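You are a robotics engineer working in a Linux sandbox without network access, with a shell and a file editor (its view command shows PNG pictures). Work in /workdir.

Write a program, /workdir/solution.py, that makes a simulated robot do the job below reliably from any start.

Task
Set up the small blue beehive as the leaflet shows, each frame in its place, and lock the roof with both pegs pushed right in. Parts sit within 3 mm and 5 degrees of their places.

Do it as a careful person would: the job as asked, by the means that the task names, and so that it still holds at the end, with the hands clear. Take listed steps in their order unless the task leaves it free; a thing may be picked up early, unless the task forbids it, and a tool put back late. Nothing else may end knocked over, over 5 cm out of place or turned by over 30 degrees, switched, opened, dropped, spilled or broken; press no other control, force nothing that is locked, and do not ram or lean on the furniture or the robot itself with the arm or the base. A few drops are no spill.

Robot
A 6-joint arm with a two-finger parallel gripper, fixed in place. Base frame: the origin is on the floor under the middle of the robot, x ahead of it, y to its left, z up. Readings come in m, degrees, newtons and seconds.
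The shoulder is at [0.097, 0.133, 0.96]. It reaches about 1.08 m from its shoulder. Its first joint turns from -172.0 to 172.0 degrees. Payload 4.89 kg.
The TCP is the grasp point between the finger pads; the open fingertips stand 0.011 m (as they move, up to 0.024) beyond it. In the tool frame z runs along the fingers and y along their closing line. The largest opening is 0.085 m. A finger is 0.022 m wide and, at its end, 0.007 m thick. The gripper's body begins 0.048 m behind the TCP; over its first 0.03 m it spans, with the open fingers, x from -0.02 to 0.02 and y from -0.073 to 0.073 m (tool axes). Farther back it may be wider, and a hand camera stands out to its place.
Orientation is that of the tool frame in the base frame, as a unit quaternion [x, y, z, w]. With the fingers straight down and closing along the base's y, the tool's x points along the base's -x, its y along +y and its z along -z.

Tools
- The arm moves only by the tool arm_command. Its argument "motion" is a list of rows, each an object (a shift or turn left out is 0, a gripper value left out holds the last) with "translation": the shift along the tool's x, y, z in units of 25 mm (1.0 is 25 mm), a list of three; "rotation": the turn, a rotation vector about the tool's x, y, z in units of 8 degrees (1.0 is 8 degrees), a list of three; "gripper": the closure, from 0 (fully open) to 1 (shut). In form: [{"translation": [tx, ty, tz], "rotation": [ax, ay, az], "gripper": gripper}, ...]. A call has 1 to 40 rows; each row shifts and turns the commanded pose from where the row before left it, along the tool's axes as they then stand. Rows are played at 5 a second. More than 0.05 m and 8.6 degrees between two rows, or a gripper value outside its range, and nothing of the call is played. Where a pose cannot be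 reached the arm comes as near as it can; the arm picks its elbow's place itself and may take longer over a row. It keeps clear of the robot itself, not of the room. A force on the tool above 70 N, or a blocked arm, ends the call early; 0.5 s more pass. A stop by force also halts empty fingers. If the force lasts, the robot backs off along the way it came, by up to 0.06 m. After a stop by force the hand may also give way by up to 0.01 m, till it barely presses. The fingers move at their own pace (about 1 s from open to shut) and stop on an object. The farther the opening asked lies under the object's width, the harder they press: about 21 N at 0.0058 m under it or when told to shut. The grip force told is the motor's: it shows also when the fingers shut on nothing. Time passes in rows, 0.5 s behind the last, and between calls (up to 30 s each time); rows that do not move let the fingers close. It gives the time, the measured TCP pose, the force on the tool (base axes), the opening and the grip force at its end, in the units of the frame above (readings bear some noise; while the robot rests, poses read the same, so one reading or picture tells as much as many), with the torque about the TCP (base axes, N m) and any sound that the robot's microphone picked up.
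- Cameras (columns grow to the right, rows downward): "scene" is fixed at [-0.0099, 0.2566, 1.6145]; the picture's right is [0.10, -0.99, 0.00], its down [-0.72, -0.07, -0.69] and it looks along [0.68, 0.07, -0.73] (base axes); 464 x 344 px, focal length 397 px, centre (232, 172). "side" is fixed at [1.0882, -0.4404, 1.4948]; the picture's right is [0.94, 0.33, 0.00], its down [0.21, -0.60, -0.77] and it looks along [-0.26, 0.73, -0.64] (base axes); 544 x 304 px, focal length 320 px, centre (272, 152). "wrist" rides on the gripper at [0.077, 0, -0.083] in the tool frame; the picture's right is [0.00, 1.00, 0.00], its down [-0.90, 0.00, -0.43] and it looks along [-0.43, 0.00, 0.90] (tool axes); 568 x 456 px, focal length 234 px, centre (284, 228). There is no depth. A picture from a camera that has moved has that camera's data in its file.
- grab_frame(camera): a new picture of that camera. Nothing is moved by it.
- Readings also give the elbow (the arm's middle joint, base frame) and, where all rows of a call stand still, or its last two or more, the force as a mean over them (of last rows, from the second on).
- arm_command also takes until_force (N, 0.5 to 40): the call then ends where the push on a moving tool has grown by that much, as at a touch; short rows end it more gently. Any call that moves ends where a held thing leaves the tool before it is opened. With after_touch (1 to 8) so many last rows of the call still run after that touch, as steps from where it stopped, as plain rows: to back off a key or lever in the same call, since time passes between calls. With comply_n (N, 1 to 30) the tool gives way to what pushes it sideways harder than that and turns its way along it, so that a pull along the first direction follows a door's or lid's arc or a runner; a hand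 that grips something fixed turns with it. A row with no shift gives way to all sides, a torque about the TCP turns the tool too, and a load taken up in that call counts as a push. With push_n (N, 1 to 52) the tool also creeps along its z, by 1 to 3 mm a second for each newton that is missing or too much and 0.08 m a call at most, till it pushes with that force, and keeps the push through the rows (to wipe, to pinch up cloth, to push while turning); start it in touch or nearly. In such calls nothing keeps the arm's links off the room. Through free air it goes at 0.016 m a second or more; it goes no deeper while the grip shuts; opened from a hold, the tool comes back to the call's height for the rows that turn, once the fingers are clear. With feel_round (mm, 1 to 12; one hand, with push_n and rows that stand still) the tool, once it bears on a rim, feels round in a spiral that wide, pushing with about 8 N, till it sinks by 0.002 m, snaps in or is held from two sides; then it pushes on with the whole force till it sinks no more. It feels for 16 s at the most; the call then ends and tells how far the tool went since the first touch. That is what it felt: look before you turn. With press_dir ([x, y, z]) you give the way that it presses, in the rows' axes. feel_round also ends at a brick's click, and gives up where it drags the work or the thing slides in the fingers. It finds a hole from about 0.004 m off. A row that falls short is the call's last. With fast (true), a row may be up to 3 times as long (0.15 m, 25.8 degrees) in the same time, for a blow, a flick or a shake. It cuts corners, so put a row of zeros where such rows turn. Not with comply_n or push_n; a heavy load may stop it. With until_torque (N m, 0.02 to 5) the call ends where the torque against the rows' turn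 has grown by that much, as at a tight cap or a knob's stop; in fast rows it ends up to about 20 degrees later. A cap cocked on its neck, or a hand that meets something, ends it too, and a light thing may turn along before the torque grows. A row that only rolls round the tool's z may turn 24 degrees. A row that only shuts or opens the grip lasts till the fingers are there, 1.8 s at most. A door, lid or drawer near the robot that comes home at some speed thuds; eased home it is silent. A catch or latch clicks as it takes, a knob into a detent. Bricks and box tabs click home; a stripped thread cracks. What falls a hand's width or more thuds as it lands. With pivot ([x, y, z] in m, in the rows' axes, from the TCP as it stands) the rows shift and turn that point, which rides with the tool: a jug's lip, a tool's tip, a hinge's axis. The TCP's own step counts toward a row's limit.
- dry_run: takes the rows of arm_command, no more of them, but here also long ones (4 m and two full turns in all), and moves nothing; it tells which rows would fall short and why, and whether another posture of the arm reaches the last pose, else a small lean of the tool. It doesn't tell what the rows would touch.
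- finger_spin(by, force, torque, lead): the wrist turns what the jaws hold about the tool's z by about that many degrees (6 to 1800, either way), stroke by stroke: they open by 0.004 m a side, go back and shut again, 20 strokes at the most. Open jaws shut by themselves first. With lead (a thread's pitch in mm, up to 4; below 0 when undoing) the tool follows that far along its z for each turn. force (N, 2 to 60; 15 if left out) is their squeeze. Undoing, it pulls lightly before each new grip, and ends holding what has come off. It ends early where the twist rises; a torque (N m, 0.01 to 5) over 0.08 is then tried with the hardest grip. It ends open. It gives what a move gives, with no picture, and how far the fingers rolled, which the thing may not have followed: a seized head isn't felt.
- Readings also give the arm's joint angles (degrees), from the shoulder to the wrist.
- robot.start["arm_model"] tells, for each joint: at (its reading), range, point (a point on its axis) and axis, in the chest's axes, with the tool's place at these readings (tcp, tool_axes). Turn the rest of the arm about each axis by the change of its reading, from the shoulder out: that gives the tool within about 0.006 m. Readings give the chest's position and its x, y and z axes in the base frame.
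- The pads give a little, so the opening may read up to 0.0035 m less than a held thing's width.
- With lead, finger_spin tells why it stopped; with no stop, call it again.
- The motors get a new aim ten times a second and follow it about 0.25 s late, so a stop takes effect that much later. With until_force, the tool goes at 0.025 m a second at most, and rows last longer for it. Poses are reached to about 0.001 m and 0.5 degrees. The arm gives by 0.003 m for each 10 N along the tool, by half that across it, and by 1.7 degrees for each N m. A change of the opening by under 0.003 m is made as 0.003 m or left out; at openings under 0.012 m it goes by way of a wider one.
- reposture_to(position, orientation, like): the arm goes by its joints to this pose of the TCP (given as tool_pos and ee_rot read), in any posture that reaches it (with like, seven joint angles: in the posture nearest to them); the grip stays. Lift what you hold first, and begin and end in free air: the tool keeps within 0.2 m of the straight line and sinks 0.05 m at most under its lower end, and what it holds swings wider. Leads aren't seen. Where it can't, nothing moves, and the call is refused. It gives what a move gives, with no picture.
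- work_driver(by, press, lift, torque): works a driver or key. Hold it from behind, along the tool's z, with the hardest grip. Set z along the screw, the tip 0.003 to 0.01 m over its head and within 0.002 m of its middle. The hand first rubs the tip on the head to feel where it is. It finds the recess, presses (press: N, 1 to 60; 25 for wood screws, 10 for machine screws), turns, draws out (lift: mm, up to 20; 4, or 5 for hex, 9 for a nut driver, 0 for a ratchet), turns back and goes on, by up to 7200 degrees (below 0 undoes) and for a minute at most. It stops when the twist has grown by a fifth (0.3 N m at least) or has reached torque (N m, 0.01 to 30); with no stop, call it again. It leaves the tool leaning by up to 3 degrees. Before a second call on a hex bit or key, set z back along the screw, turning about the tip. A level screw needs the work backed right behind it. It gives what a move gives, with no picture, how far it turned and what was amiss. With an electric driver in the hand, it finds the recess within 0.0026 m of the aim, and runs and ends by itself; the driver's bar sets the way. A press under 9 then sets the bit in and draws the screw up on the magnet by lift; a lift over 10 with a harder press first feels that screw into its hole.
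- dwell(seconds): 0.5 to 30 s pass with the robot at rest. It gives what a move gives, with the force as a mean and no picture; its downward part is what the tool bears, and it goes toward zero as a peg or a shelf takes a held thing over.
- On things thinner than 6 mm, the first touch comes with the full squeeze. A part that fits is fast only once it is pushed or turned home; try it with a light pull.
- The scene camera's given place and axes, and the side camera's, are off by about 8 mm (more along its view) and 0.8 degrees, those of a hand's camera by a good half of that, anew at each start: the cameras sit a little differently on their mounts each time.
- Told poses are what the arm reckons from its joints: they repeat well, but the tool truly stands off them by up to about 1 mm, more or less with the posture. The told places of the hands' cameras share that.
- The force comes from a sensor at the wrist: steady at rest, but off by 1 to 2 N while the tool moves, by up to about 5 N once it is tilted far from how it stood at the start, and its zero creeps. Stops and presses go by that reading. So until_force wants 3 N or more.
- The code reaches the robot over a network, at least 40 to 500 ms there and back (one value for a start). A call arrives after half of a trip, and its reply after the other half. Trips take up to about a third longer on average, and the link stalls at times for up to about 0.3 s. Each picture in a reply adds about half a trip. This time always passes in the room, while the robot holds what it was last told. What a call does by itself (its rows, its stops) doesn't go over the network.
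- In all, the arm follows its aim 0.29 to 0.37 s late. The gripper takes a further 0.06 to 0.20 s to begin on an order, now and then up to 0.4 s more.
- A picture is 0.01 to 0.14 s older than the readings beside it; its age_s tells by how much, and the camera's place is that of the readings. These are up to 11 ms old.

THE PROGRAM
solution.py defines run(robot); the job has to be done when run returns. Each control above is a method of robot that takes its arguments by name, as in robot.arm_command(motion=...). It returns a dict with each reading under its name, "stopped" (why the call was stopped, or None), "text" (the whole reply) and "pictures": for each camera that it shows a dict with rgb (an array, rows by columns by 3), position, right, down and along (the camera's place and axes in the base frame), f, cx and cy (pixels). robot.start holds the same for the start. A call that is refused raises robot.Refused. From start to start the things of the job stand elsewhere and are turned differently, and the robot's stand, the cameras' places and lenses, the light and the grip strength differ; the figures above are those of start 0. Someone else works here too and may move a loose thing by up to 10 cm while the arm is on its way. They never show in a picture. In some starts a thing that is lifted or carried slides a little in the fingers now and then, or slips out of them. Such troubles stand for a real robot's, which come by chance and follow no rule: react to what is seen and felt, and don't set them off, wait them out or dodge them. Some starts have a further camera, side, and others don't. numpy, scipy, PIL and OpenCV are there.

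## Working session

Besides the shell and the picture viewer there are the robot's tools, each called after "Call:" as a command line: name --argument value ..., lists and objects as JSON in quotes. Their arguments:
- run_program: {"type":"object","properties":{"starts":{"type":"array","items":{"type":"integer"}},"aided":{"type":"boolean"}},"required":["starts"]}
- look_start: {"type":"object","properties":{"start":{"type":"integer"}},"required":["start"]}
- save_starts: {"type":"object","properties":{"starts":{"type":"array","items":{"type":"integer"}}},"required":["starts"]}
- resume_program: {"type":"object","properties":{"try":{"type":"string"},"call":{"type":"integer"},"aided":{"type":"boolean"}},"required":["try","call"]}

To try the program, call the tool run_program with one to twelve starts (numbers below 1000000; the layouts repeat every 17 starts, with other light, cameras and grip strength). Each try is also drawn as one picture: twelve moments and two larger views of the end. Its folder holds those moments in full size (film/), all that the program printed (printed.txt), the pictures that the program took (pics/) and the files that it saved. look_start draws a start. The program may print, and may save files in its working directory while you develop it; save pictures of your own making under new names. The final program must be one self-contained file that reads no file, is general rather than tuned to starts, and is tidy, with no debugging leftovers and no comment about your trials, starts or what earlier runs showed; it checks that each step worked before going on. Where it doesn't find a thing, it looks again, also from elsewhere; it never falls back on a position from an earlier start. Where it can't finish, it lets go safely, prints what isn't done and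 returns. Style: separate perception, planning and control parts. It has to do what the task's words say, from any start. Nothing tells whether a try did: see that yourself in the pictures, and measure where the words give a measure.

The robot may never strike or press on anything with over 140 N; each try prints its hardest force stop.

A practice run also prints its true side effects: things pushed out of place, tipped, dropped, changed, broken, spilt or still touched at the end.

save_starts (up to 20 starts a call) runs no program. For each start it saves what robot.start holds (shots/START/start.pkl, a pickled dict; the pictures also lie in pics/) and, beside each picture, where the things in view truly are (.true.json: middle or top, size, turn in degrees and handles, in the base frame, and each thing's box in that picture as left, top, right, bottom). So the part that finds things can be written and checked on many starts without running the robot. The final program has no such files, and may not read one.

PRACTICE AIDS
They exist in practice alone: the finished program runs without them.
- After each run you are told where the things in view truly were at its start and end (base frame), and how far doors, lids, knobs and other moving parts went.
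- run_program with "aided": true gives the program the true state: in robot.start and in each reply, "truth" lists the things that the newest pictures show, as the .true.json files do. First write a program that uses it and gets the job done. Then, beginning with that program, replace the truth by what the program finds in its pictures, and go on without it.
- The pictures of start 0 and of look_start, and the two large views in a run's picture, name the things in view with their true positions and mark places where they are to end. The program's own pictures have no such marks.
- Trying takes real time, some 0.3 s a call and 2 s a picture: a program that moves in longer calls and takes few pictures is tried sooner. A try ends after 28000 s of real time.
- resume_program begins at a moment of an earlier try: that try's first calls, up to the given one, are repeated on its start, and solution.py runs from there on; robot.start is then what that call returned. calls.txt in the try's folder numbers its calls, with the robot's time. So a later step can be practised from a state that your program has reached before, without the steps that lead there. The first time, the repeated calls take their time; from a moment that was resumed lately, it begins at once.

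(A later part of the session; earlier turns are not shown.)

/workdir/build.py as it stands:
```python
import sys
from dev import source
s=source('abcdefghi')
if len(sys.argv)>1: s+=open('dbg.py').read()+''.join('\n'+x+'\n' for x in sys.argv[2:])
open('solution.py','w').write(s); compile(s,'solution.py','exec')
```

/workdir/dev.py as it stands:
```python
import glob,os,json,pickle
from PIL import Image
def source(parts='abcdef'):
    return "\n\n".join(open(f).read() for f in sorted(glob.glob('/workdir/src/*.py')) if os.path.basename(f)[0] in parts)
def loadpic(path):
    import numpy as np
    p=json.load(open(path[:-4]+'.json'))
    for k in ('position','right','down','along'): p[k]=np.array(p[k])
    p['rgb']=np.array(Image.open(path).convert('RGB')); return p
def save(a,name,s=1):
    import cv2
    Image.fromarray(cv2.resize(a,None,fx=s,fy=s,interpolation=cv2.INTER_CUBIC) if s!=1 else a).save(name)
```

```bash
cd /workdir && python build.py && python -m pyflakes solution.py 2>&1 | head; awk 'length>120' solution.py | wc -l; wc -l solution.py; sed -n 1,40p solution.py; grep -n -i -E "truth|open\(|pickle|debug|start [0-9]|trial" solution.py; diff src_024/i_job.py src/i_job.py; python -c "import solution"
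```

```text
python3.13: No module named pyflakes
0
2714 solution.py
"""Sets up the small beehive as its leaflet shows and locks the roof with two pegs.

Parts of the program:
  geometry    poses and convex solids
  shapes      the measures of the kit's parts and of the hand
  perception  finds the parts in pictures and fits their shapes to the edges seen
  planning    reach, clearance, and the choice of grips and viewpoints
  control     arm and gripper moves, each checked against the readings
  job         the leaflet's steps, in their order

Lengths are in metres, angles in degrees, and poses are 4 x 4 matrices.
"""
import collections
import contextlib
import copy
import functools
import itertools

import cv2
import numpy as np
from scipy.optimize import least_squares
from scipy.spatial import ConvexHull, cKDTree
from scipy.spatial.transform import Rotation

# ======================================================================================
# Geometry
# ======================================================================================

MM = 0.001
X, Y, Z = np.eye(3)


def unit(v):
    v = np.asarray(v, float)
    return v / np.maximum(np.linalg.norm(v, axis=-1, keepdims=True), 1e-12)


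def pose(position=(0, 0, 0), rotation=None):
    out = np.eye(4)
    out[:3, 3] = position
2117:    def open(self, width):
2122:        self.open(0.0)
2191:        self.arm.open(self.width + 4 * MM)
2418:            self.arm.open(taking.opening)
2443:            self.arm.open(taking.opening)
162a163
>         self.track_site(step, views)
167a169,173
>     def verify(self, part, step, views):
>         """Whether a part sits in its place. Unless these views show it so, close ones are taken as well."""
>         return (self.sits(part, step, views)
>                 or self.sits(part, step, views + self.inspect(apply(part.at, part.shape.top))))
> 
169c175,176
<         """Whether the views show clearly that a step's part no longer sits in its place."""
---
>         """Whether a step's part has clearly left its place."""
>         self.track_site(step, views)
171c178
<         return seated.count >= 60 and seated.support < 0.6 and self.sits(step.part, step, views) is False
---
>         return seated.count >= 60 and seated.support < 0.6 and self.verify(step.part, step, views) is False
180a188,189
> # How far short of its place in each of these things a part may be felt to stop, and still count as there (mm).
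> SHORTFALL = {"hive": 2.2, "roof": 2.2, "crown board": 4.5, "board": 6}
300c309
<         if (end - self.arm.at)[:3, 3] @ way > (6 * MM if step.site == "board" else 2.2 * MM):
---
>         if (end - self.arm.at)[:3, 3] @ way > SHORTFALL[step.site] * MM:
334,341c343,346
<         self.scout.track_site(step, views)
<         if not self.scout.sits(part, step, views):
<             views += self.scout.inspect(apply(part.at, part.shape.top))
<             self.scout.track_site(step, views)
<             if not self.scout.sits(part, step, views):
<                 part.attach(None)
<                 self.scout.examine(part)
<                 raise Mishap(f"the {part.kind} does not sit right")
---
>         if not self.scout.verify(part, step, views):
>             part.attach(None)
>             self.scout.examine(part)
>             raise Mishap(f"the {part.kind} does not sit right")
405c410
< COVERS = {"crown board": ("gate", "honey frame", "wax frame", "feeder"), "roof": ("crown board", "cork", "queen cage")}
---
> COVERS = {"crown board": ("honey frame", "wax frame", "feeder"), "roof": ("crown board", "cork", "queen cage")}
476d480
<         self.scout.track_site(pegs[0], views)
```

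Call:
run_program --starts '[102,103,104,105,106,107,108,109,110,111,112,113]' --aided false

```text
start 102: the program ran to its end; ended at 736 s after 189 calls; force stops 0; side effects: none; picture: runs/025_start102/film.png
truly, at the start (base frame, m): red-marked honey frame middle [0.501, 0.623, 0.806], turned -45.0 degrees; pale wax frame middle [0.599, 0.525, 0.806], turned -45.0 degrees; pale wax frame middle [0.469, 0.655, 0.806], turned -45.0 degrees; red-marked honey frame middle [0.566, 0.558, 0.806], turned -45.0 degrees; frame feeder middle [0.534, 0.59, 0.806], turned -45.0 degrees; entrance gate middle [0.819, 0.065, 0.778], turned -45.0 degrees; crown board middle [0.414, 0.463, 0.766], turned -45.0 degrees; queen cage middle [1.015, 0.016, 0.747], turned 150.0 degrees; cork bung middle [0.79, 0.028, 0.763], turned 105.0 degrees; hive roof middle [0.914, 0.248, 0.811], turned 51.0 degrees; roof peg middle [0.62, 0.25, 0.76], turned -121.0 degrees; roof peg middle [0.651, 0.18, 0.76], turned 79.0 degrees; hive body middle [0.695, 0.363, 0.81], turned -45.0 degrees; hive board middle [0.668, 0.336, 0.791], turned -45.0 degrees
truly, at the end (base frame, m): red-marked honey frame middle [0.656, 0.425, 0.819], turned -45.0 degrees; pale wax frame middle [0.599, 0.525, 0.806], turned -45.0 degrees; pale wax frame middle [0.469, 0.655, 0.806], turned -45.0 degrees; red-marked honey frame middle [0.566, 0.558, 0.806], turned -45.0 degrees; frame feeder middle [0.534, 0.59, 0.806], turned -45.0 degrees; entrance gate middle [0.657, 0.324, 0.79], turned -45.0 degrees; crown board middle [0.414, 0.463, 0.766], turned -45.0 degrees; queen cage middle [1.015, 0.016, 0.747], turned 150.0 degrees; cork bung middle [0.79, 0.028, 0.763], turned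 105.0 degrees; hive roof middle [0.914, 0.248, 0.811], turned 51.0 degrees; roof peg middle [0.62, 0.25, 0.76], turned -121.0 degrees; roof peg middle [0.651, 0.18, 0.76], turned 79.0 degrees; hive body middle [0.695, 0.363, 0.81], turned -45.0 degrees; hive board middle [0.668, 0.336, 0.791], turned -45.0 degrees
honey frame in slot 1: the hand cannot get at the honey frame
honey frame in slot 4: the hand cannot get at the honey frame
honey frame in slot 4: the hand cannot get at the honey frame
honey frame in slot 4: the hand cannot get at the honey frame
honey frame in slot 4: the hand cannot get at the honey frame
honey frame in slot 4: the hand cannot get at the honey frame
honey frame in slot 4: the hand cannot get at the honey frame
honey frame in slot 4: the hand cannot get at the honey frame
honey frame in slot 4: the hand cannot get at the honey frame
gave up (too many tries at: honey frame in slot 4); not done: honey frame in slot 4, wax frame in slot 2, wax frame in slot 3, feeder in slot 5, crown board on the hive, cork in the round hole, queen cage in the slot, roof on the hive, left peg in, right peg in, pegs pushed right in

start 103: the program ran to its end; ended at 847 s after 372 calls; force stops 0; side effects: none; picture: runs/025_start103/film.png
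truly, at the start (base frame, m): red-marked honey frame middle [0.466, 0.729, 0.806], turned -45.0 degrees; pale wax frame middle [0.564, 0.631, 0.806], turned -45.0 degrees; pale wax frame middle [0.433, 0.762, 0.806], turned -45.0 degrees; red-marked honey frame middle [0.531, 0.664, 0.806], turned -45.0 degrees; frame feeder middle [0.499, 0.697, 0.806], turned -45.0 degrees; entrance gate middle [0.783, 0.171, 0.778], turned -45.0 degrees; crown board middle [0.303, 0.634, 0.766], turned -22.0 degrees; queen cage middle [0.899, 0.033, 0.747], turned 137.0 degrees; cork bung middle [0.74, 0.148, 0.763], turned -45.0 degrees; hive roof middle [0.923, 0.272, 0.811], turned 132.0 degrees; roof peg middle [0.628, 0.305, 0.76], turned 86.0 degrees; roof peg middle [0.745, 0.286, 0.76], turned 47.0 degrees
truly, at the end (base frame, m): red-marked honey frame middle [0.698, 0.455, 0.819], turned -45.0 degrees; pale wax frame middle [0.647, 0.507, 0.819], turned -45.0 degrees; pale wax frame middle [0.672, 0.481, 0.819], turned -45.0 degrees; red-marked honey frame middle [0.621, 0.532, 0.819], turned -45.0 degrees; frame feeder middle [0.722, 0.43, 0.819], turned -45.0 degrees; entrance gate middle [0.622, 0.43, 0.79], turned -45.0 degrees; crown board middle [0.672, 0.481, 0.877], turned -45.0 degrees; queen cage middle [0.66, 0.493, 0.861], turned 135.0 degrees; cork bung middle [0.724, 0.43, 0.876], turned -17.0 degrees; hive roof middle [0.673, 0.483, 0.886], turned -45.0 degrees; roof peg middle [0.581, 0.466, 0.837], turned -45.0 degrees; roof peg middle [0.657, 0.39, 0.837], turned -45.0 degrees; hive body middle [0.66, 0.47, 0.81], turned -45.0 degrees; hive board middle [0.633, 0.442, 0.791], turned -45.0 degrees
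feeder in slot 5: the feeder slipped out
the hive is set up and locked

start 104: the program ran to its end; ended at 690 s after 322 calls; force stops 0; side effects: none; picture: runs/025_start104/film.png
truly, at the start (base frame, m): red-marked honey frame middle [0.501, 0.623, 0.806], turned -45.0 degrees; pale wax frame middle [0.599, 0.525, 0.806], turned -45.0 degrees; pale wax frame middle [0.469, 0.655, 0.806], turned -45.0 degrees; red-marked honey frame middle [0.566, 0.558, 0.806], turned -45.0 degrees; frame feeder middle [0.534, 0.59, 0.806], turned -45.0 degrees; entrance gate middle [0.819, 0.065, 0.778], turned -45.0 degrees; crown board middle [0.328, 0.506, 0.766], turned -44.0 degrees; queen cage middle [0.909, 0.039, 0.779], turned -35.0 degrees; cork bung middle [0.774, 0.107, 0.763], turned 136.0 degrees; hive roof middle [0.911, 0.254, 0.811], turned -143.0 degrees; roof peg middle [0.628, 0.173, 0.76], turned 93.0 degrees; roof peg middle [0.739, 0.143, 0.76], turned 3.0 degrees; hive body middle [0.695, 0.363, 0.81], turned -45.0 degrees; hive board middle [0.668, 0.336, 0.791], turned -45.0 degrees
truly, at the end (base frame, m): red-marked honey frame middle [0.733, 0.35, 0.819], turned -45.0 degrees; pale wax frame middle [0.682, 0.4, 0.819], turned -45.0 degrees; pale wax frame middle [0.707, 0.375, 0.819], turned -45.0 degrees; red-marked honey frame middle [0.656, 0.426, 0.819], turned -45.0 degrees; frame feeder middle [0.759, 0.324, 0.819], turned -44.0 degrees; entrance gate middle [0.657, 0.324, 0.79], turned -45.0 degrees; crown board middle [0.707, 0.375, 0.877], turned -45.0 degrees; queen cage middle [0.694, 0.388, 0.861], turned -45.0 degrees; cork bung middle [0.759, 0.325, 0.876], turned -175.0 degrees; hive roof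 middle [0.708, 0.378, 0.886], turned -45.0 degrees; roof peg middle [0.615, 0.36, 0.837], turned -45.0 degrees; roof peg middle [0.692, 0.284, 0.837], turned -45.0 degrees; hive body middle [0.696, 0.363, 0.81], turned -45.0 degrees; hive board middle [0.668, 0.336, 0.791], turned -45.0 degrees
the hive is set up and locked

start 105: the program ran to its end; ended at 1031 s after 403 calls; force stops 0; side effects: none; picture: runs/025_start105/film.png
truly, at the start (base frame, m): red-marked honey frame middle [0.36, 0.552, 0.806], turned -45.0 degrees; pale wax frame middle [0.457, 0.455, 0.806], turned -45.0 degrees; pale wax frame middle [0.327, 0.585, 0.806], turned -45.0 degrees; red-marked honey frame middle [0.425, 0.487, 0.806], turned -45.0 degrees; frame feeder middle [0.392, 0.52, 0.806], turned -45.0 degrees; entrance gate middle [0.677, -0.006, 0.778], turned -45.0 degrees; crown board middle [0.272, 0.392, 0.766], turned -45.0 degrees; queen cage middle [0.692, -0.125, 0.779], turned -104.0 degrees; cork bung middle [0.584, 0.01, 0.763], turned 77.0 degrees; hive roof middle [0.842, 0.156, 0.811], turned 88.0 degrees; roof peg middle [0.535, 0.142, 0.76], turned 29.0 degrees; roof peg middle [0.579, 0.063, 0.76], turned -45.0 degrees; hive body middle [0.554, 0.292, 0.81], turned -45.0 degrees; hive board middle [0.527, 0.265, 0.791], turned -45.0 degrees
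truly, at the end (base frame, m): red-marked honey frame middle [0.592, 0.28, 0.819], turned -45.0 degrees; pale wax frame middle [0.541, 0.331, 0.819], turned -45.0 degrees; pale wax frame middle [0.567, 0.305, 0.819], turned -45.0 degrees; red-marked honey frame middle [0.515, 0.357, 0.819], turned -45.0 degrees; frame feeder middle [0.617, 0.254, 0.819], turned -45.0 degrees; entrance gate middle [0.515, 0.255, 0.79], turned -45.0 degrees; crown board middle [0.566, 0.306, 0.877], turned -45.0 degrees; queen cage middle [0.553, 0.32, 0.861], turned -46.0 degrees; cork bung middle [0.617, 0.255, 0.876], turned 141.0 degrees; hive roof middle [0.568, 0.306, 0.886], turned -45.0 degrees; roof peg middle [0.475, 0.289, 0.837], turned -44.0 degrees; roof peg middle [0.551, 0.214, 0.837], turned -45.0 degrees; hive body middle [0.555, 0.293, 0.81], turned -45.0 degrees; hive board middle [0.527, 0.265, 0.791], turned -45.0 degrees
wax frame in slot 3: the wax frame slipped out
crown board on the hive: the crown board is not where it was
the hive is set up and locked

start 106: the program ran to its end; ended at 832 s after 316 calls; force stops 0; side effects: none; picture: runs/025_start106/film.png
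truly, at the start (base frame, m): red-marked honey frame middle [0.537, 0.658, 0.806], turned -45.0 degrees; pale wax frame middle [0.634, 0.561, 0.806], turned -45.0 degrees; pale wax frame middle [0.504, 0.691, 0.806], turned -45.0 degrees; red-marked honey frame middle [0.602, 0.593, 0.806], turned -45.0 degrees; frame feeder middle [0.569, 0.626, 0.806], turned -45.0 degrees; entrance gate middle [0.854, 0.1, 0.778], turned -45.0 degrees; crown board middle [0.449, 0.499, 0.766], turned -45.0 degrees; queen cage middle [0.957, 0.038, 0.779], turned -25.0 degrees; cork bung middle [0.851, 0.153, 0.763], turned 138.0 degrees; hive roof middle [0.957, 0.275, 0.811], turned 52.0 degrees; roof peg middle [0.611, 0.222, 0.76], turned 126.0 degrees; roof peg middle [0.691, 0.206, 0.76], turned 57.0 degrees; hive board middle [0.704, 0.371, 0.791], turned -45.0 degrees; hive body middle [0.731, 0.398, 0.81], turned -45.0 degrees
truly, at the end (base frame, m): red-marked honey frame middle [0.768, 0.384, 0.819], turned -45.0 degrees; pale wax frame middle [0.717, 0.436, 0.819], turned -45.0 degrees; pale wax frame middle [0.743, 0.411, 0.819], turned -45.0 degrees; red-marked honey frame middle [0.691, 0.461, 0.819], turned -45.0 degrees; frame feeder middle [0.794, 0.359, 0.819], turned -45.0 degrees; entrance gate middle [0.692, 0.359, 0.79], turned -44.0 degrees; crown board middle [0.744, 0.41, 0.877], turned -45.0 degrees; queen cage middle [0.732, 0.423, 0.861], turned -45.0 degrees; cork bung middle [0.795, 0.359, 0.876], turned 118.0 degrees; hive roof middle [0.745, 0.411, 0.886], turned -45.0 degrees; roof peg middle [0.728, 0.318, 0.837], turned -45.0 degrees; roof peg middle [0.651, 0.394, 0.837], turned -45.0 degrees; hive body middle [0.731, 0.398, 0.81],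 turned -45.0 degrees; hive board middle [0.704, 0.371, 0.791], turned -45.0 degrees
the hive is set up and locked

start 107: the program ran to its end; ended at 674 s after 320 calls; force stops 0; side effects: none; picture: runs/025_start107/film.png
truly, at the start (base frame, m): red-marked honey frame middle [0.501, 0.623, 0.806], turned -45.0 degrees; pale wax frame middle [0.599, 0.525, 0.806], turned -45.0 degrees; pale wax frame middle [0.469, 0.656, 0.806], turned -45.0 degrees; red-marked honey frame middle [0.566, 0.558, 0.806], turned -45.0 degrees; frame feeder middle [0.534, 0.591, 0.806], turned -45.0 degrees; entrance gate middle [0.819, 0.065, 0.778], turned -45.0 degrees; crown board middle [0.416, 0.433, 0.766], turned 134.0 degrees; queen cage middle [0.796, -0.022, 0.779], turned -109.0 degrees; cork bung middle [0.856, 0.109, 0.763], turned -146.0 degrees; hive roof middle [0.942, 0.25, 0.811], turned -51.0 degrees; roof peg middle [0.681, 0.221, 0.76], turned -140.0 degrees; roof peg middle [0.764, 0.145, 0.76], turned -129.0 degrees
truly, at the end (base frame, m): red-marked honey frame middle [0.732, 0.349, 0.819], turned -45.0 degrees; pale wax frame middle [0.681, 0.401, 0.819], turned -45.0 degrees; pale wax frame middle [0.707, 0.374, 0.819], turned -45.0 degrees; red-marked honey frame middle [0.655, 0.426, 0.819], turned -45.0 degrees; frame feeder middle [0.758, 0.324, 0.819], turned -45.0 degrees; entrance gate middle [0.656, 0.324, 0.79], turned -44.0 degrees; crown board middle [0.707, 0.375, 0.877], turned -45.0 degrees; queen cage middle [0.695, 0.388, 0.861], turned -45.0 degrees; cork bung middle [0.759, 0.324, 0.876], turned -101.0 degrees; hive roof middle [0.707, 0.377, 0.886], turned -45.0 degrees; roof peg middle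 [0.615, 0.36, 0.837], turned -45.0 degrees; roof peg middle [0.691, 0.284, 0.837], turned -45.0 degrees; hive body middle [0.695, 0.363, 0.81], turned -45.0 degrees; hive board middle [0.668, 0.336, 0.791], turned -45.0 degrees
the hive is set up and locked

start 108: the program ran to its end; ended at 825 s after 331 calls; force stops 0; side effects: none; picture: runs/025_start108/film.png
truly, at the start (base frame, m): red-marked honey frame middle [0.431, 0.552, 0.806], turned -45.0 degrees; pale wax frame middle [0.528, 0.455, 0.806], turned -45.0 degrees; pale wax frame middle [0.398, 0.585, 0.806], turned -45.0 degrees; red-marked honey frame middle [0.496, 0.487, 0.806], turned -45.0 degrees; frame feeder middle [0.463, 0.52, 0.806], turned -45.0 degrees; entrance gate middle [0.748, -0.006, 0.778], turned -45.0 degrees; crown board middle [0.301, 0.385, 0.766], turned 135.0 degrees; queen cage middle [0.851, -0.053, 0.779], turned 77.0 degrees; cork bung middle [0.686, -0.045, 0.763], turned 93.0 degrees; hive roof middle [0.907, 0.134, 0.811], turned -168.0 degrees; roof peg middle [0.566, 0.08, 0.76], turned 94.0 degrees; roof peg middle [0.617, 0.029, 0.76], turned -122.0 degrees
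truly, at the end (base frame, m): red-marked honey frame middle [0.663, 0.278, 0.819], turned -45.0 degrees; pale wax frame middle [0.612, 0.329, 0.819], turned -45.0 degrees; pale wax frame middle [0.637, 0.304, 0.819], turned -45.0 degrees; red-marked honey frame middle [0.586, 0.356, 0.819], turned -45.0 degrees; frame feeder middle [0.687, 0.253, 0.819], turned -45.0 degrees; entrance gate middle [0.586, 0.254, 0.79], turned -44.0 degrees; crown board middle [0.636, 0.305, 0.877], turned -45.0 degrees; queen cage middle [0.624, 0.318, 0.861], turned 135.0 degrees; cork bung middle [0.687, 0.254, 0.876], turned 157.0 degrees; hive roof middle [0.637, 0.306, 0.886], turned -45.0 degrees; roof peg middle [0.545, 0.289, 0.837], turned -45.0 degrees; roof peg middle [0.621, 0.213, 0.837], turned -45.0 degrees; hive body middle [0.625, 0.293, 0.81], turned -45.0 degrees; hive board middle [0.598, 0.265, 0.791], turned -45.0 degrees
the hive is set up and locked

start 109: the program ran to its end; ended at 733 s after 299 calls; force stops 0; side effects: none; picture: runs/025_start109/film.png
truly, at the start (base frame, m): red-marked honey frame middle [0.36, 0.694, 0.806], turned -45.0 degrees; pale wax frame middle [0.457, 0.596, 0.806], turned -45.0 degrees; pale wax frame middle [0.327, 0.726, 0.806], turned -45.0 degrees; red-marked honey frame middle [0.425, 0.629, 0.806], turned -45.0 degrees; frame feeder middle [0.392, 0.661, 0.806], turned -45.0 degrees; entrance gate middle [0.677, 0.136, 0.778], turned -45.0 degrees; crown board middle [0.189, 0.609, 0.766], turned -40.0 degrees; queen cage middle [0.655, 0.052, 0.779], turned 104.0 degrees; cork bung middle [0.622, 0.12, 0.763], turned 146.0 degrees; hive roof middle [0.852, 0.302, 0.811], turned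 148.0 degrees; roof peg middle [0.547, 0.236, 0.76], turned -45.0 degrees; roof peg middle [0.595, 0.225, 0.76], turned -87.0 degrees
truly, at the end (base frame, m): red-marked honey frame middle [0.591, 0.42, 0.819], turned -45.0 degrees; pale wax frame middle [0.541, 0.47, 0.819], turned -45.0 degrees; pale wax frame middle [0.565, 0.445, 0.819], turned -45.0 degrees; red-marked honey frame middle [0.515, 0.496, 0.819], turned -45.0 degrees; frame feeder middle [0.618, 0.395, 0.819], turned -45.0 degrees; entrance gate middle [0.515, 0.395, 0.79], turned -45.0 degrees; crown board middle [0.567, 0.446, 0.877], turned -45.0 degrees; queen cage middle [0.554, 0.458, 0.861], turned 135.0 degrees; cork bung middle [0.618, 0.395, 0.876], turned -162.0 degrees; hive roof middle [0.567, 0.447, 0.886], turned -45.0 degrees; roof peg middle [0.474, 0.43, 0.837], turned -45.0 degrees; roof peg middle [0.551, 0.354, 0.837], turned -45.0 degrees; hive body middle [0.554, 0.434, 0.81], turned -45.0 degrees; hive board middle [0.527, 0.407, 0.791], turned -45.0 degrees
the hive is set up and locked

start 110: the program ran to its end; ended at 859 s after 340 calls; force stops 0; side effects: none; picture: runs/025_start110/film.png
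truly, at the start (base frame, m): red-marked honey frame middle [0.325, 0.588, 0.806], turned -45.0 degrees; pale wax frame middle [0.422, 0.49, 0.806], turned -45.0 degrees; pale wax frame middle [0.292, 0.62, 0.806], turned -45.0 degrees; red-marked honey frame middle [0.39, 0.523, 0.806], turned -45.0 degrees; frame feeder middle [0.357, 0.555, 0.806], turned -45.0 degrees; entrance gate middle [0.642, 0.03, 0.778], turned -45.0 degrees; crown board middle [0.233, 0.453, 0.766], turned -32.0 degrees; queen cage middle [0.591, 0.143, 0.779], turned 6.0 degrees; cork bung middle [0.58, 0.057, 0.763], turned -45.0 degrees; hive roof middle [0.8, 0.168, 0.811], turned 51.0 degrees; roof peg middle [0.465, 0.139, 0.76], turned -120.0 degrees; roof peg middle [0.532, 0.068, 0.76], turned 148.0 degrees; hive body middle [0.519, 0.328, 0.81], turned -45.0 degrees; hive board middle [0.491, 0.301, 0.791], turned -45.0 degrees
truly, at the end (base frame, m): red-marked honey frame middle [0.556, 0.314, 0.819], turned -45.0 degrees; pale wax frame middle [0.505, 0.365, 0.819], turned -45.0 degrees; pale wax frame middle [0.531, 0.339, 0.819], turned -45.0 degrees; red-marked honey frame middle [0.479, 0.391, 0.819], turned -45.0 degrees; frame feeder middle [0.581, 0.289, 0.819], turned -45.0 degrees; entrance gate middle [0.48, 0.289, 0.79], turned -45.0 degrees; crown board middle [0.531, 0.339, 0.877], turned -45.0 degrees; queen cage middle [0.518, 0.352, 0.861], turned -45.0 degrees; cork bung middle [0.582, 0.288, 0.876], turned 10.0 degrees; hive roof middle [0.533, 0.34, 0.886], turned -45.0 degrees; roof peg middle [0.439, 0.324, 0.837], turned -45.0 degrees; roof peg middle [0.515, 0.248, 0.837], turned -45.0 degrees; hive body middle [0.519, 0.328, 0.81], turned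 -45.0 degrees; hive board middle [0.491, 0.301, 0.791], turned -45.0 degrees
wax frame in slot 3: the wax frame slipped out
the hive is set up and locked

start 111: the program ran to its end; ended at 781 s after 343 calls; force stops 0; side effects: none; picture: runs/025_start111/film.png
truly, at the start (base frame, m): red-marked honey frame middle [0.501, 0.694, 0.806], turned -45.0 degrees; pale wax frame middle [0.599, 0.596, 0.806], turned -45.0 degrees; pale wax frame middle [0.469, 0.726, 0.806], turned -45.0 degrees; red-marked honey frame middle [0.566, 0.629, 0.806], turned -45.0 degrees; frame feeder middle [0.534, 0.661, 0.806], turned -45.0 degrees; entrance gate middle [0.819, 0.136, 0.778], turned -45.0 degrees; crown board middle [0.414, 0.534, 0.766], turned -45.0 degrees; queen cage middle [0.867, 0.025, 0.779], turned -17.0 degrees; cork bung middle [0.748, 0.132, 0.763], turned -1.0 degrees; hive roof middle [0.991, 0.276, 0.811], turned 8.0 degrees; roof peg middle [0.663, 0.256, 0.76], turned 83.0 degrees; roof peg middle [0.757, 0.259, 0.76], turned 138.0 degrees; hive body middle [0.695, 0.434, 0.81], turned -45.0 degrees; hive board middle [0.668, 0.407, 0.791], turned -45.0 degrees
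truly, at the end (base frame, m): red-marked honey frame middle [0.733, 0.42, 0.819], turned -45.0 degrees; pale wax frame middle [0.681, 0.471, 0.819], turned -45.0 degrees; pale wax frame middle [0.707, 0.445, 0.819], turned -45.0 degrees; red-marked honey frame middle [0.656, 0.497, 0.819], turned -45.0 degrees; frame feeder middle [0.758, 0.394, 0.819], turned -45.0 degrees; entrance gate middle [0.657, 0.394, 0.79], turned -45.0 degrees; crown board middle [0.708, 0.445, 0.877], turned -45.0 degrees; queen cage middle [0.695, 0.457, 0.861], turned -45.0 degrees; cork bung middle [0.759, 0.395, 0.876], turned 49.0 degrees; hive roof middle [0.709, 0.447, 0.886], turned -45.0 degrees; roof peg middle [0.691, 0.354, 0.837], turned -45.0 degrees; roof peg middle [0.615, 0.431, 0.837], turned -45.0 degrees; hive body middle [0.696, 0.434, 0.81], turned -45.0 degrees; hive board middle [0.668, 0.407, 0.791], turned -45.0 degrees
left peg in: the peg has shifted too far in the fingers
the hive is set up and locked

start 112: the program ran to its end; ended at 1688 s after 533 calls; force stops 0; side effects: none; picture: runs/025_start112/film.png
truly, at the start (base frame, m): red-marked honey frame middle [0.289, 0.623, 0.806], turned -45.0 degrees; pale wax frame middle [0.387, 0.525, 0.806], turned -45.0 degrees; pale wax frame middle [0.257, 0.656, 0.806], turned -45.0 degrees; red-marked honey frame middle [0.354, 0.558, 0.806], turned -45.0 degrees; frame feeder middle [0.322, 0.59, 0.806], turned -45.0 degrees; entrance gate middle [0.607, 0.065, 0.778], turned -45.0 degrees; crown board middle [0.201, 0.463, 0.766], turned -45.0 degrees; queen cage middle [0.719, 0.015, 0.779], turned -131.0 degrees; cork bung middle [0.617, 0.139, 0.763], turned -95.0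 degrees; hive roof middle [0.752, 0.219, 0.811], turned -62.0 degrees; roof peg middle [0.459, 0.2, 0.76], turned -137.0 degrees; roof peg middle [0.552, 0.187, 0.76], turned 144.0 degrees
truly, at the end (base frame, m): red-marked honey frame middle [0.519, 0.349, 0.819], turned -45.0 degrees; pale wax frame middle [0.469, 0.401, 0.819], turned -45.0 degrees; pale wax frame middle [0.344, 0.562, 0.85], turned -40.0 degrees; red-marked honey frame middle [0.443, 0.426, 0.819], turned -45.0 degrees; frame feeder middle [0.322, 0.591, 0.806], turned -45.0 degrees; entrance gate middle [0.445, 0.324, 0.79], turned -46.0 degrees; crown board middle [0.201, 0.463, 0.766], turned -45.0 degrees; queen cage middle [0.719, 0.015, 0.779], turned -131.0 degrees; cork bung middle [0.617, 0.139, 0.763], turned -95.0 degrees; hive roof middle [0.752, 0.219, 0.811], turned -62.0 degrees; roof peg middle [0.459, 0.2, 0.76], turned -137.0 degrees; roof peg middle [0.552, 0.187, 0.76], turned 144.0 degrees; hive body middle [0.483, 0.363, 0.81], turned -45.0 degrees; hive board middle [0.456, 0.336, 0.791], turned -45.0 degrees
wax frame in slot 3: the wax frame slipped out
gave up (the wax frame was not found); not done: wax frame in slot 3, feeder in slot 5, crown board on the hive, cork in the round hole, queen cage in the slot, roof on the hive, left peg in, right peg in, pegs pushed right in

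start 113: the program ran to its end; ended at 847 s after 403 calls; force stops 0; side effects: none; picture: runs/025_start113/film.png
truly, at the start (base frame, m): red-marked honey frame middle [0.431, 0.764, 0.806], turned -45.0 degrees; pale wax frame middle [0.528, 0.667, 0.806], turned -45.0 degrees; pale wax frame middle [0.398, 0.797, 0.806], turned -45.0 degrees; red-marked honey frame middle [0.496, 0.699, 0.806], turned -45.0 degrees; frame feeder middle [0.463, 0.732, 0.806], turned -45.0 degrees; entrance gate middle [0.748, 0.206, 0.778], turned -45.0 degrees; crown board middle [0.351, 0.634, 0.766], turned 138.0 degrees; queen cage middle [0.843, 0.059, 0.747], turned 129.0 degrees; cork bung middle [0.718, 0.141, 0.763], turned -148.0 degrees; hive roof middle [0.894, 0.361, 0.811], turned 137.0 degrees; roof peg middle [0.565, 0.332, 0.76], turned 10.0 degrees; roof peg middle [0.722, 0.362, 0.76], turned -14.0 degrees; hive body middle [0.625, 0.505, 0.81], turned -45.0 degrees; hive board middle [0.598, 0.477, 0.791], turned -45.0 degrees
truly, at the end (base frame, m): red-marked honey frame middle [0.663, 0.491, 0.819], turned -45.0 degrees; pale wax frame middle [0.612, 0.542, 0.819], turned -45.0 degrees; pale wax frame middle [0.636, 0.516, 0.819], turned -45.0 degrees; red-marked honey frame middle [0.586, 0.568, 0.819], turned -45.0 degrees; frame feeder middle [0.688, 0.465, 0.819], turned -45.0 degrees; entrance gate middle [0.586, 0.465, 0.79], turned -44.0 degrees; crown board middle [0.637, 0.516, 0.877], turned -45.0 degrees; queen cage middle [0.624, 0.528, 0.861], turned 136.0 degrees; cork bung middle [0.688, 0.466, 0.876], turned -105.0 degrees; hive roof middle [0.638, 0.518, 0.886], turned -45.0 degrees; roof peg middle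 [0.621, 0.425, 0.837], turned -45.0 degrees; roof peg middle [0.545, 0.501, 0.837], turned -45.0 degrees; hive body middle [0.625, 0.505, 0.81], turned -45.0 degrees; hive board middle [0.598, 0.477, 0.791], turned -45.0 degrees
wax frame in slot 3: the wax frame does not go in
queen cage in the slot: the queen cage is not where it was
the hive is set up and locked
```

View /workdir/runs/025_start102/film.png

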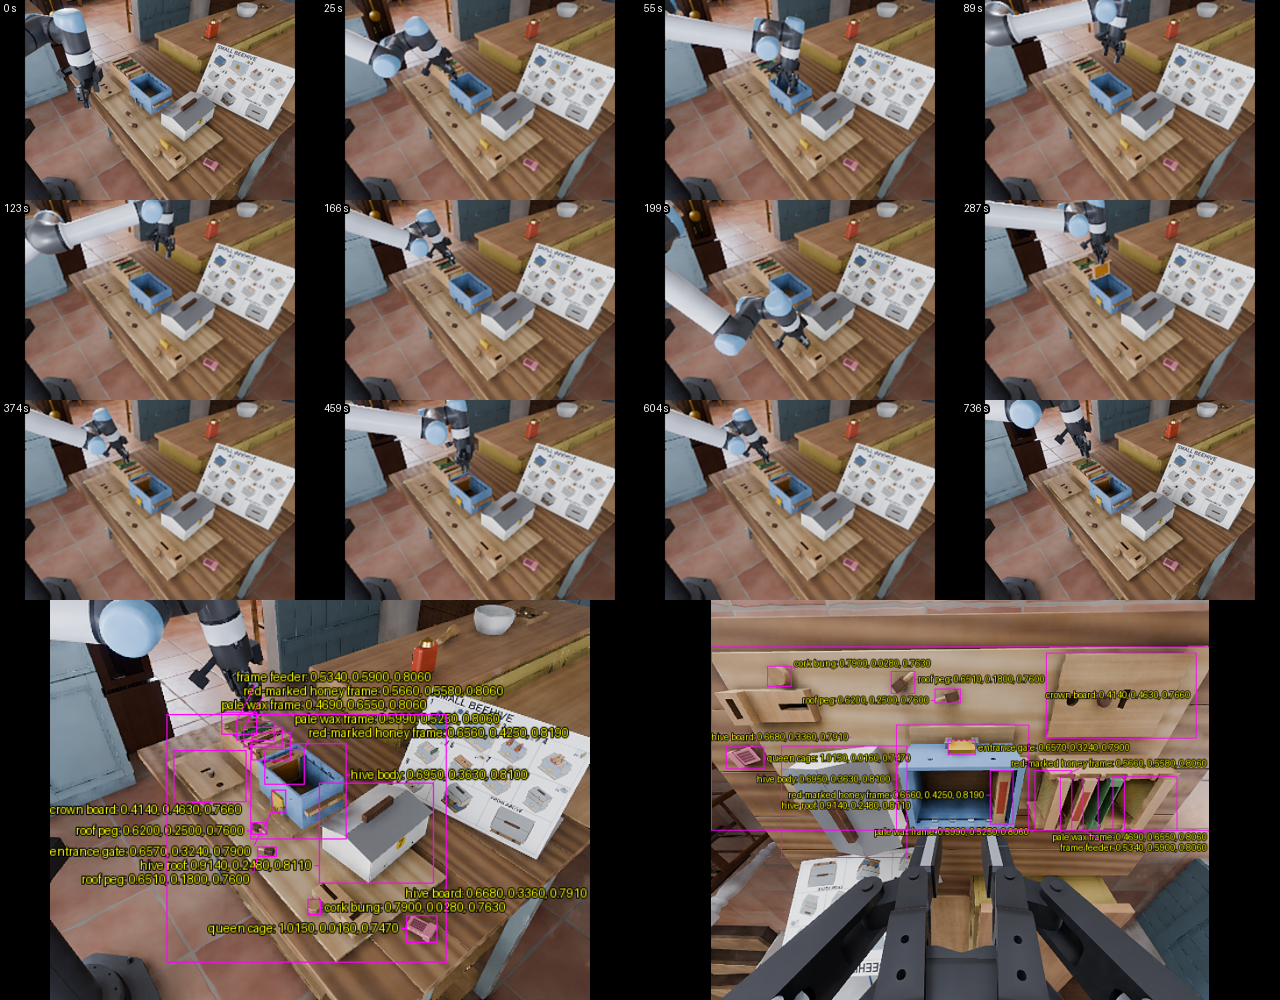

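```bash
cd /workdir; ls runs/025_start102 runs/025_start112; ls runs/025_start102/pics | wc -l; ls runs/025_start102/pics | head -5; ls runs/025_start112/film; python build.py d
```

```text
runs/025_start102:
calls.txt
film
film.png
pics
printed.txt
solution.py

runs/025_start112:
calls.txt
film
film.png
pics
printed.txt
solution.py
178
000_scene.json
000_scene.png
000_side.json
000_side.png
000_wrist.json
00_0s.png
01_55s.png
02_107s.png
03_198s.png
04_280s.png
05_395s.png
06_552s.png
07_764s.png
08_1006s.png
09_1257s.png
10_1477s.png
11_1688s.png
```

Call:
run_program --starts '[102,112]' --aided true

```text
start 102: the program ran to its end; ended at 877 s after 369 calls; force stops 0; side effects: none; picture: runs/026_start102/film.png
truly, at the start (base frame, m): red-marked honey frame middle [0.501, 0.623, 0.806], turned -45.0 degrees; pale wax frame middle [0.599, 0.525, 0.806], turned -45.0 degrees; pale wax frame middle [0.469, 0.655, 0.806], turned -45.0 degrees; red-marked honey frame middle [0.566, 0.558, 0.806], turned -45.0 degrees; frame feeder middle [0.534, 0.59, 0.806], turned -45.0 degrees; entrance gate middle [0.819, 0.065, 0.778], turned -45.0 degrees; crown board middle [0.414, 0.463, 0.766], turned -45.0 degrees; queen cage middle [1.015, 0.016, 0.747], turned 150.0 degrees; cork bung middle [0.79, 0.028, 0.763], turned 105.0 degrees; hive roof middle [0.914, 0.248, 0.811], turned 51.0 degrees; roof peg middle [0.62, 0.25, 0.76], turned -121.0 degrees; roof peg middle [0.651, 0.18, 0.76], turned 79.0 degrees; hive body middle [0.695, 0.363, 0.81], turned -45.0 degrees; hive board middle [0.668, 0.336, 0.791], turned -45.0 degrees
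truly, at the end (base frame, m): red-marked honey frame middle [0.732, 0.349, 0.819], turned -45.0 degrees; pale wax frame middle [0.682, 0.399, 0.819], turned -45.0 degrees; pale wax frame middle [0.707, 0.375, 0.819], turned -45.0 degrees; red-marked honey frame middle [0.656, 0.426, 0.819], turned -45.0 degrees; frame feeder middle [0.757, 0.324, 0.819], turned -45.0 degrees; entrance gate middle [0.656, 0.325, 0.79], turned -45.0 degrees; crown board middle [0.707, 0.375, 0.877], turned -45.0 degrees; queen cage middle [0.694, 0.388, 0.861], turned 135.0 degrees; cork bung middle [0.758, 0.325, 0.876], turned 120.0 degrees; hive roof middle [0.708, 0.377, 0.886], turned -45.0 degrees; roof peg middle [0.615, 0.36, 0.837], turned -45.0 degrees; roof peg middle [0.691, 0.284, 0.837], turned -45.0 degrees; hive body middle [0.695, 0.363, 0.81], turned -45.0 degrees; hive board middle [0.668, 0.336, 0.791], turned -45.0 degrees
the hive is set up and locked
real 719s cpu 65s

start 112: the program ran to its end; ended at 902 s after 389 calls; force stops 0; side effects: none; picture: runs/026_start112/film.png
truly, at the start (base frame, m): red-marked honey frame middle [0.289, 0.623, 0.806], turned -45.0 degrees; pale wax frame middle [0.387, 0.525, 0.806], turned -45.0 degrees; pale wax frame middle [0.257, 0.656, 0.806], turned -45.0 degrees; red-marked honey frame middle [0.354, 0.558, 0.806], turned -45.0 degrees; frame feeder middle [0.322, 0.59, 0.806], turned -45.0 degrees; entrance gate middle [0.607, 0.065, 0.778], turned -45.0 degrees; crown board middle [0.201, 0.463, 0.766], turned -45.0 degrees; queen cage middle [0.719, 0.015, 0.779], turned -131.0 degrees; cork bung middle [0.617, 0.139, 0.763], turned -95.0 degrees; hive roof middle [0.752,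 0.219, 0.811], turned -62.0 degrees; roof peg middle [0.459, 0.2, 0.76], turned -137.0 degrees; roof peg middle [0.552, 0.187, 0.76], turned 144.0 degrees
truly, at the end (base frame, m): red-marked honey frame middle [0.52, 0.35, 0.819], turned -45.0 degrees; pale wax frame middle [0.469, 0.401, 0.819], turned -45.0 degrees; pale wax frame middle [0.495, 0.376, 0.819], turned -45.0 degrees; red-marked honey frame middle [0.443, 0.426, 0.819], turned -45.0 degrees; frame feeder middle [0.546, 0.324, 0.819], turned -45.0 degrees; entrance gate middle [0.444, 0.324, 0.79], turned -45.0 degrees; crown board middle [0.495, 0.375, 0.877], turned -45.0 degrees; queen cage middle [0.482, 0.388, 0.861], turned -45.0 degrees; cork bung middle [0.546, 0.325, 0.876], turned -54.0 degrees; hive roof middle [0.496, 0.377, 0.886], turned -45.0 degrees; roof peg middle [0.403, 0.36, 0.837], turned -45.0 degrees; roof peg middle [0.479, 0.284, 0.837], turned -45.0 degrees; hive body middle [0.483, 0.363, 0.81], turned -45.0 degrees; hive board middle [0.456, 0.336, 0.791], turned -45.0 degrees
right peg in: the peg slipped out
the hive is set up and locked
real 758s cpu 57s
```

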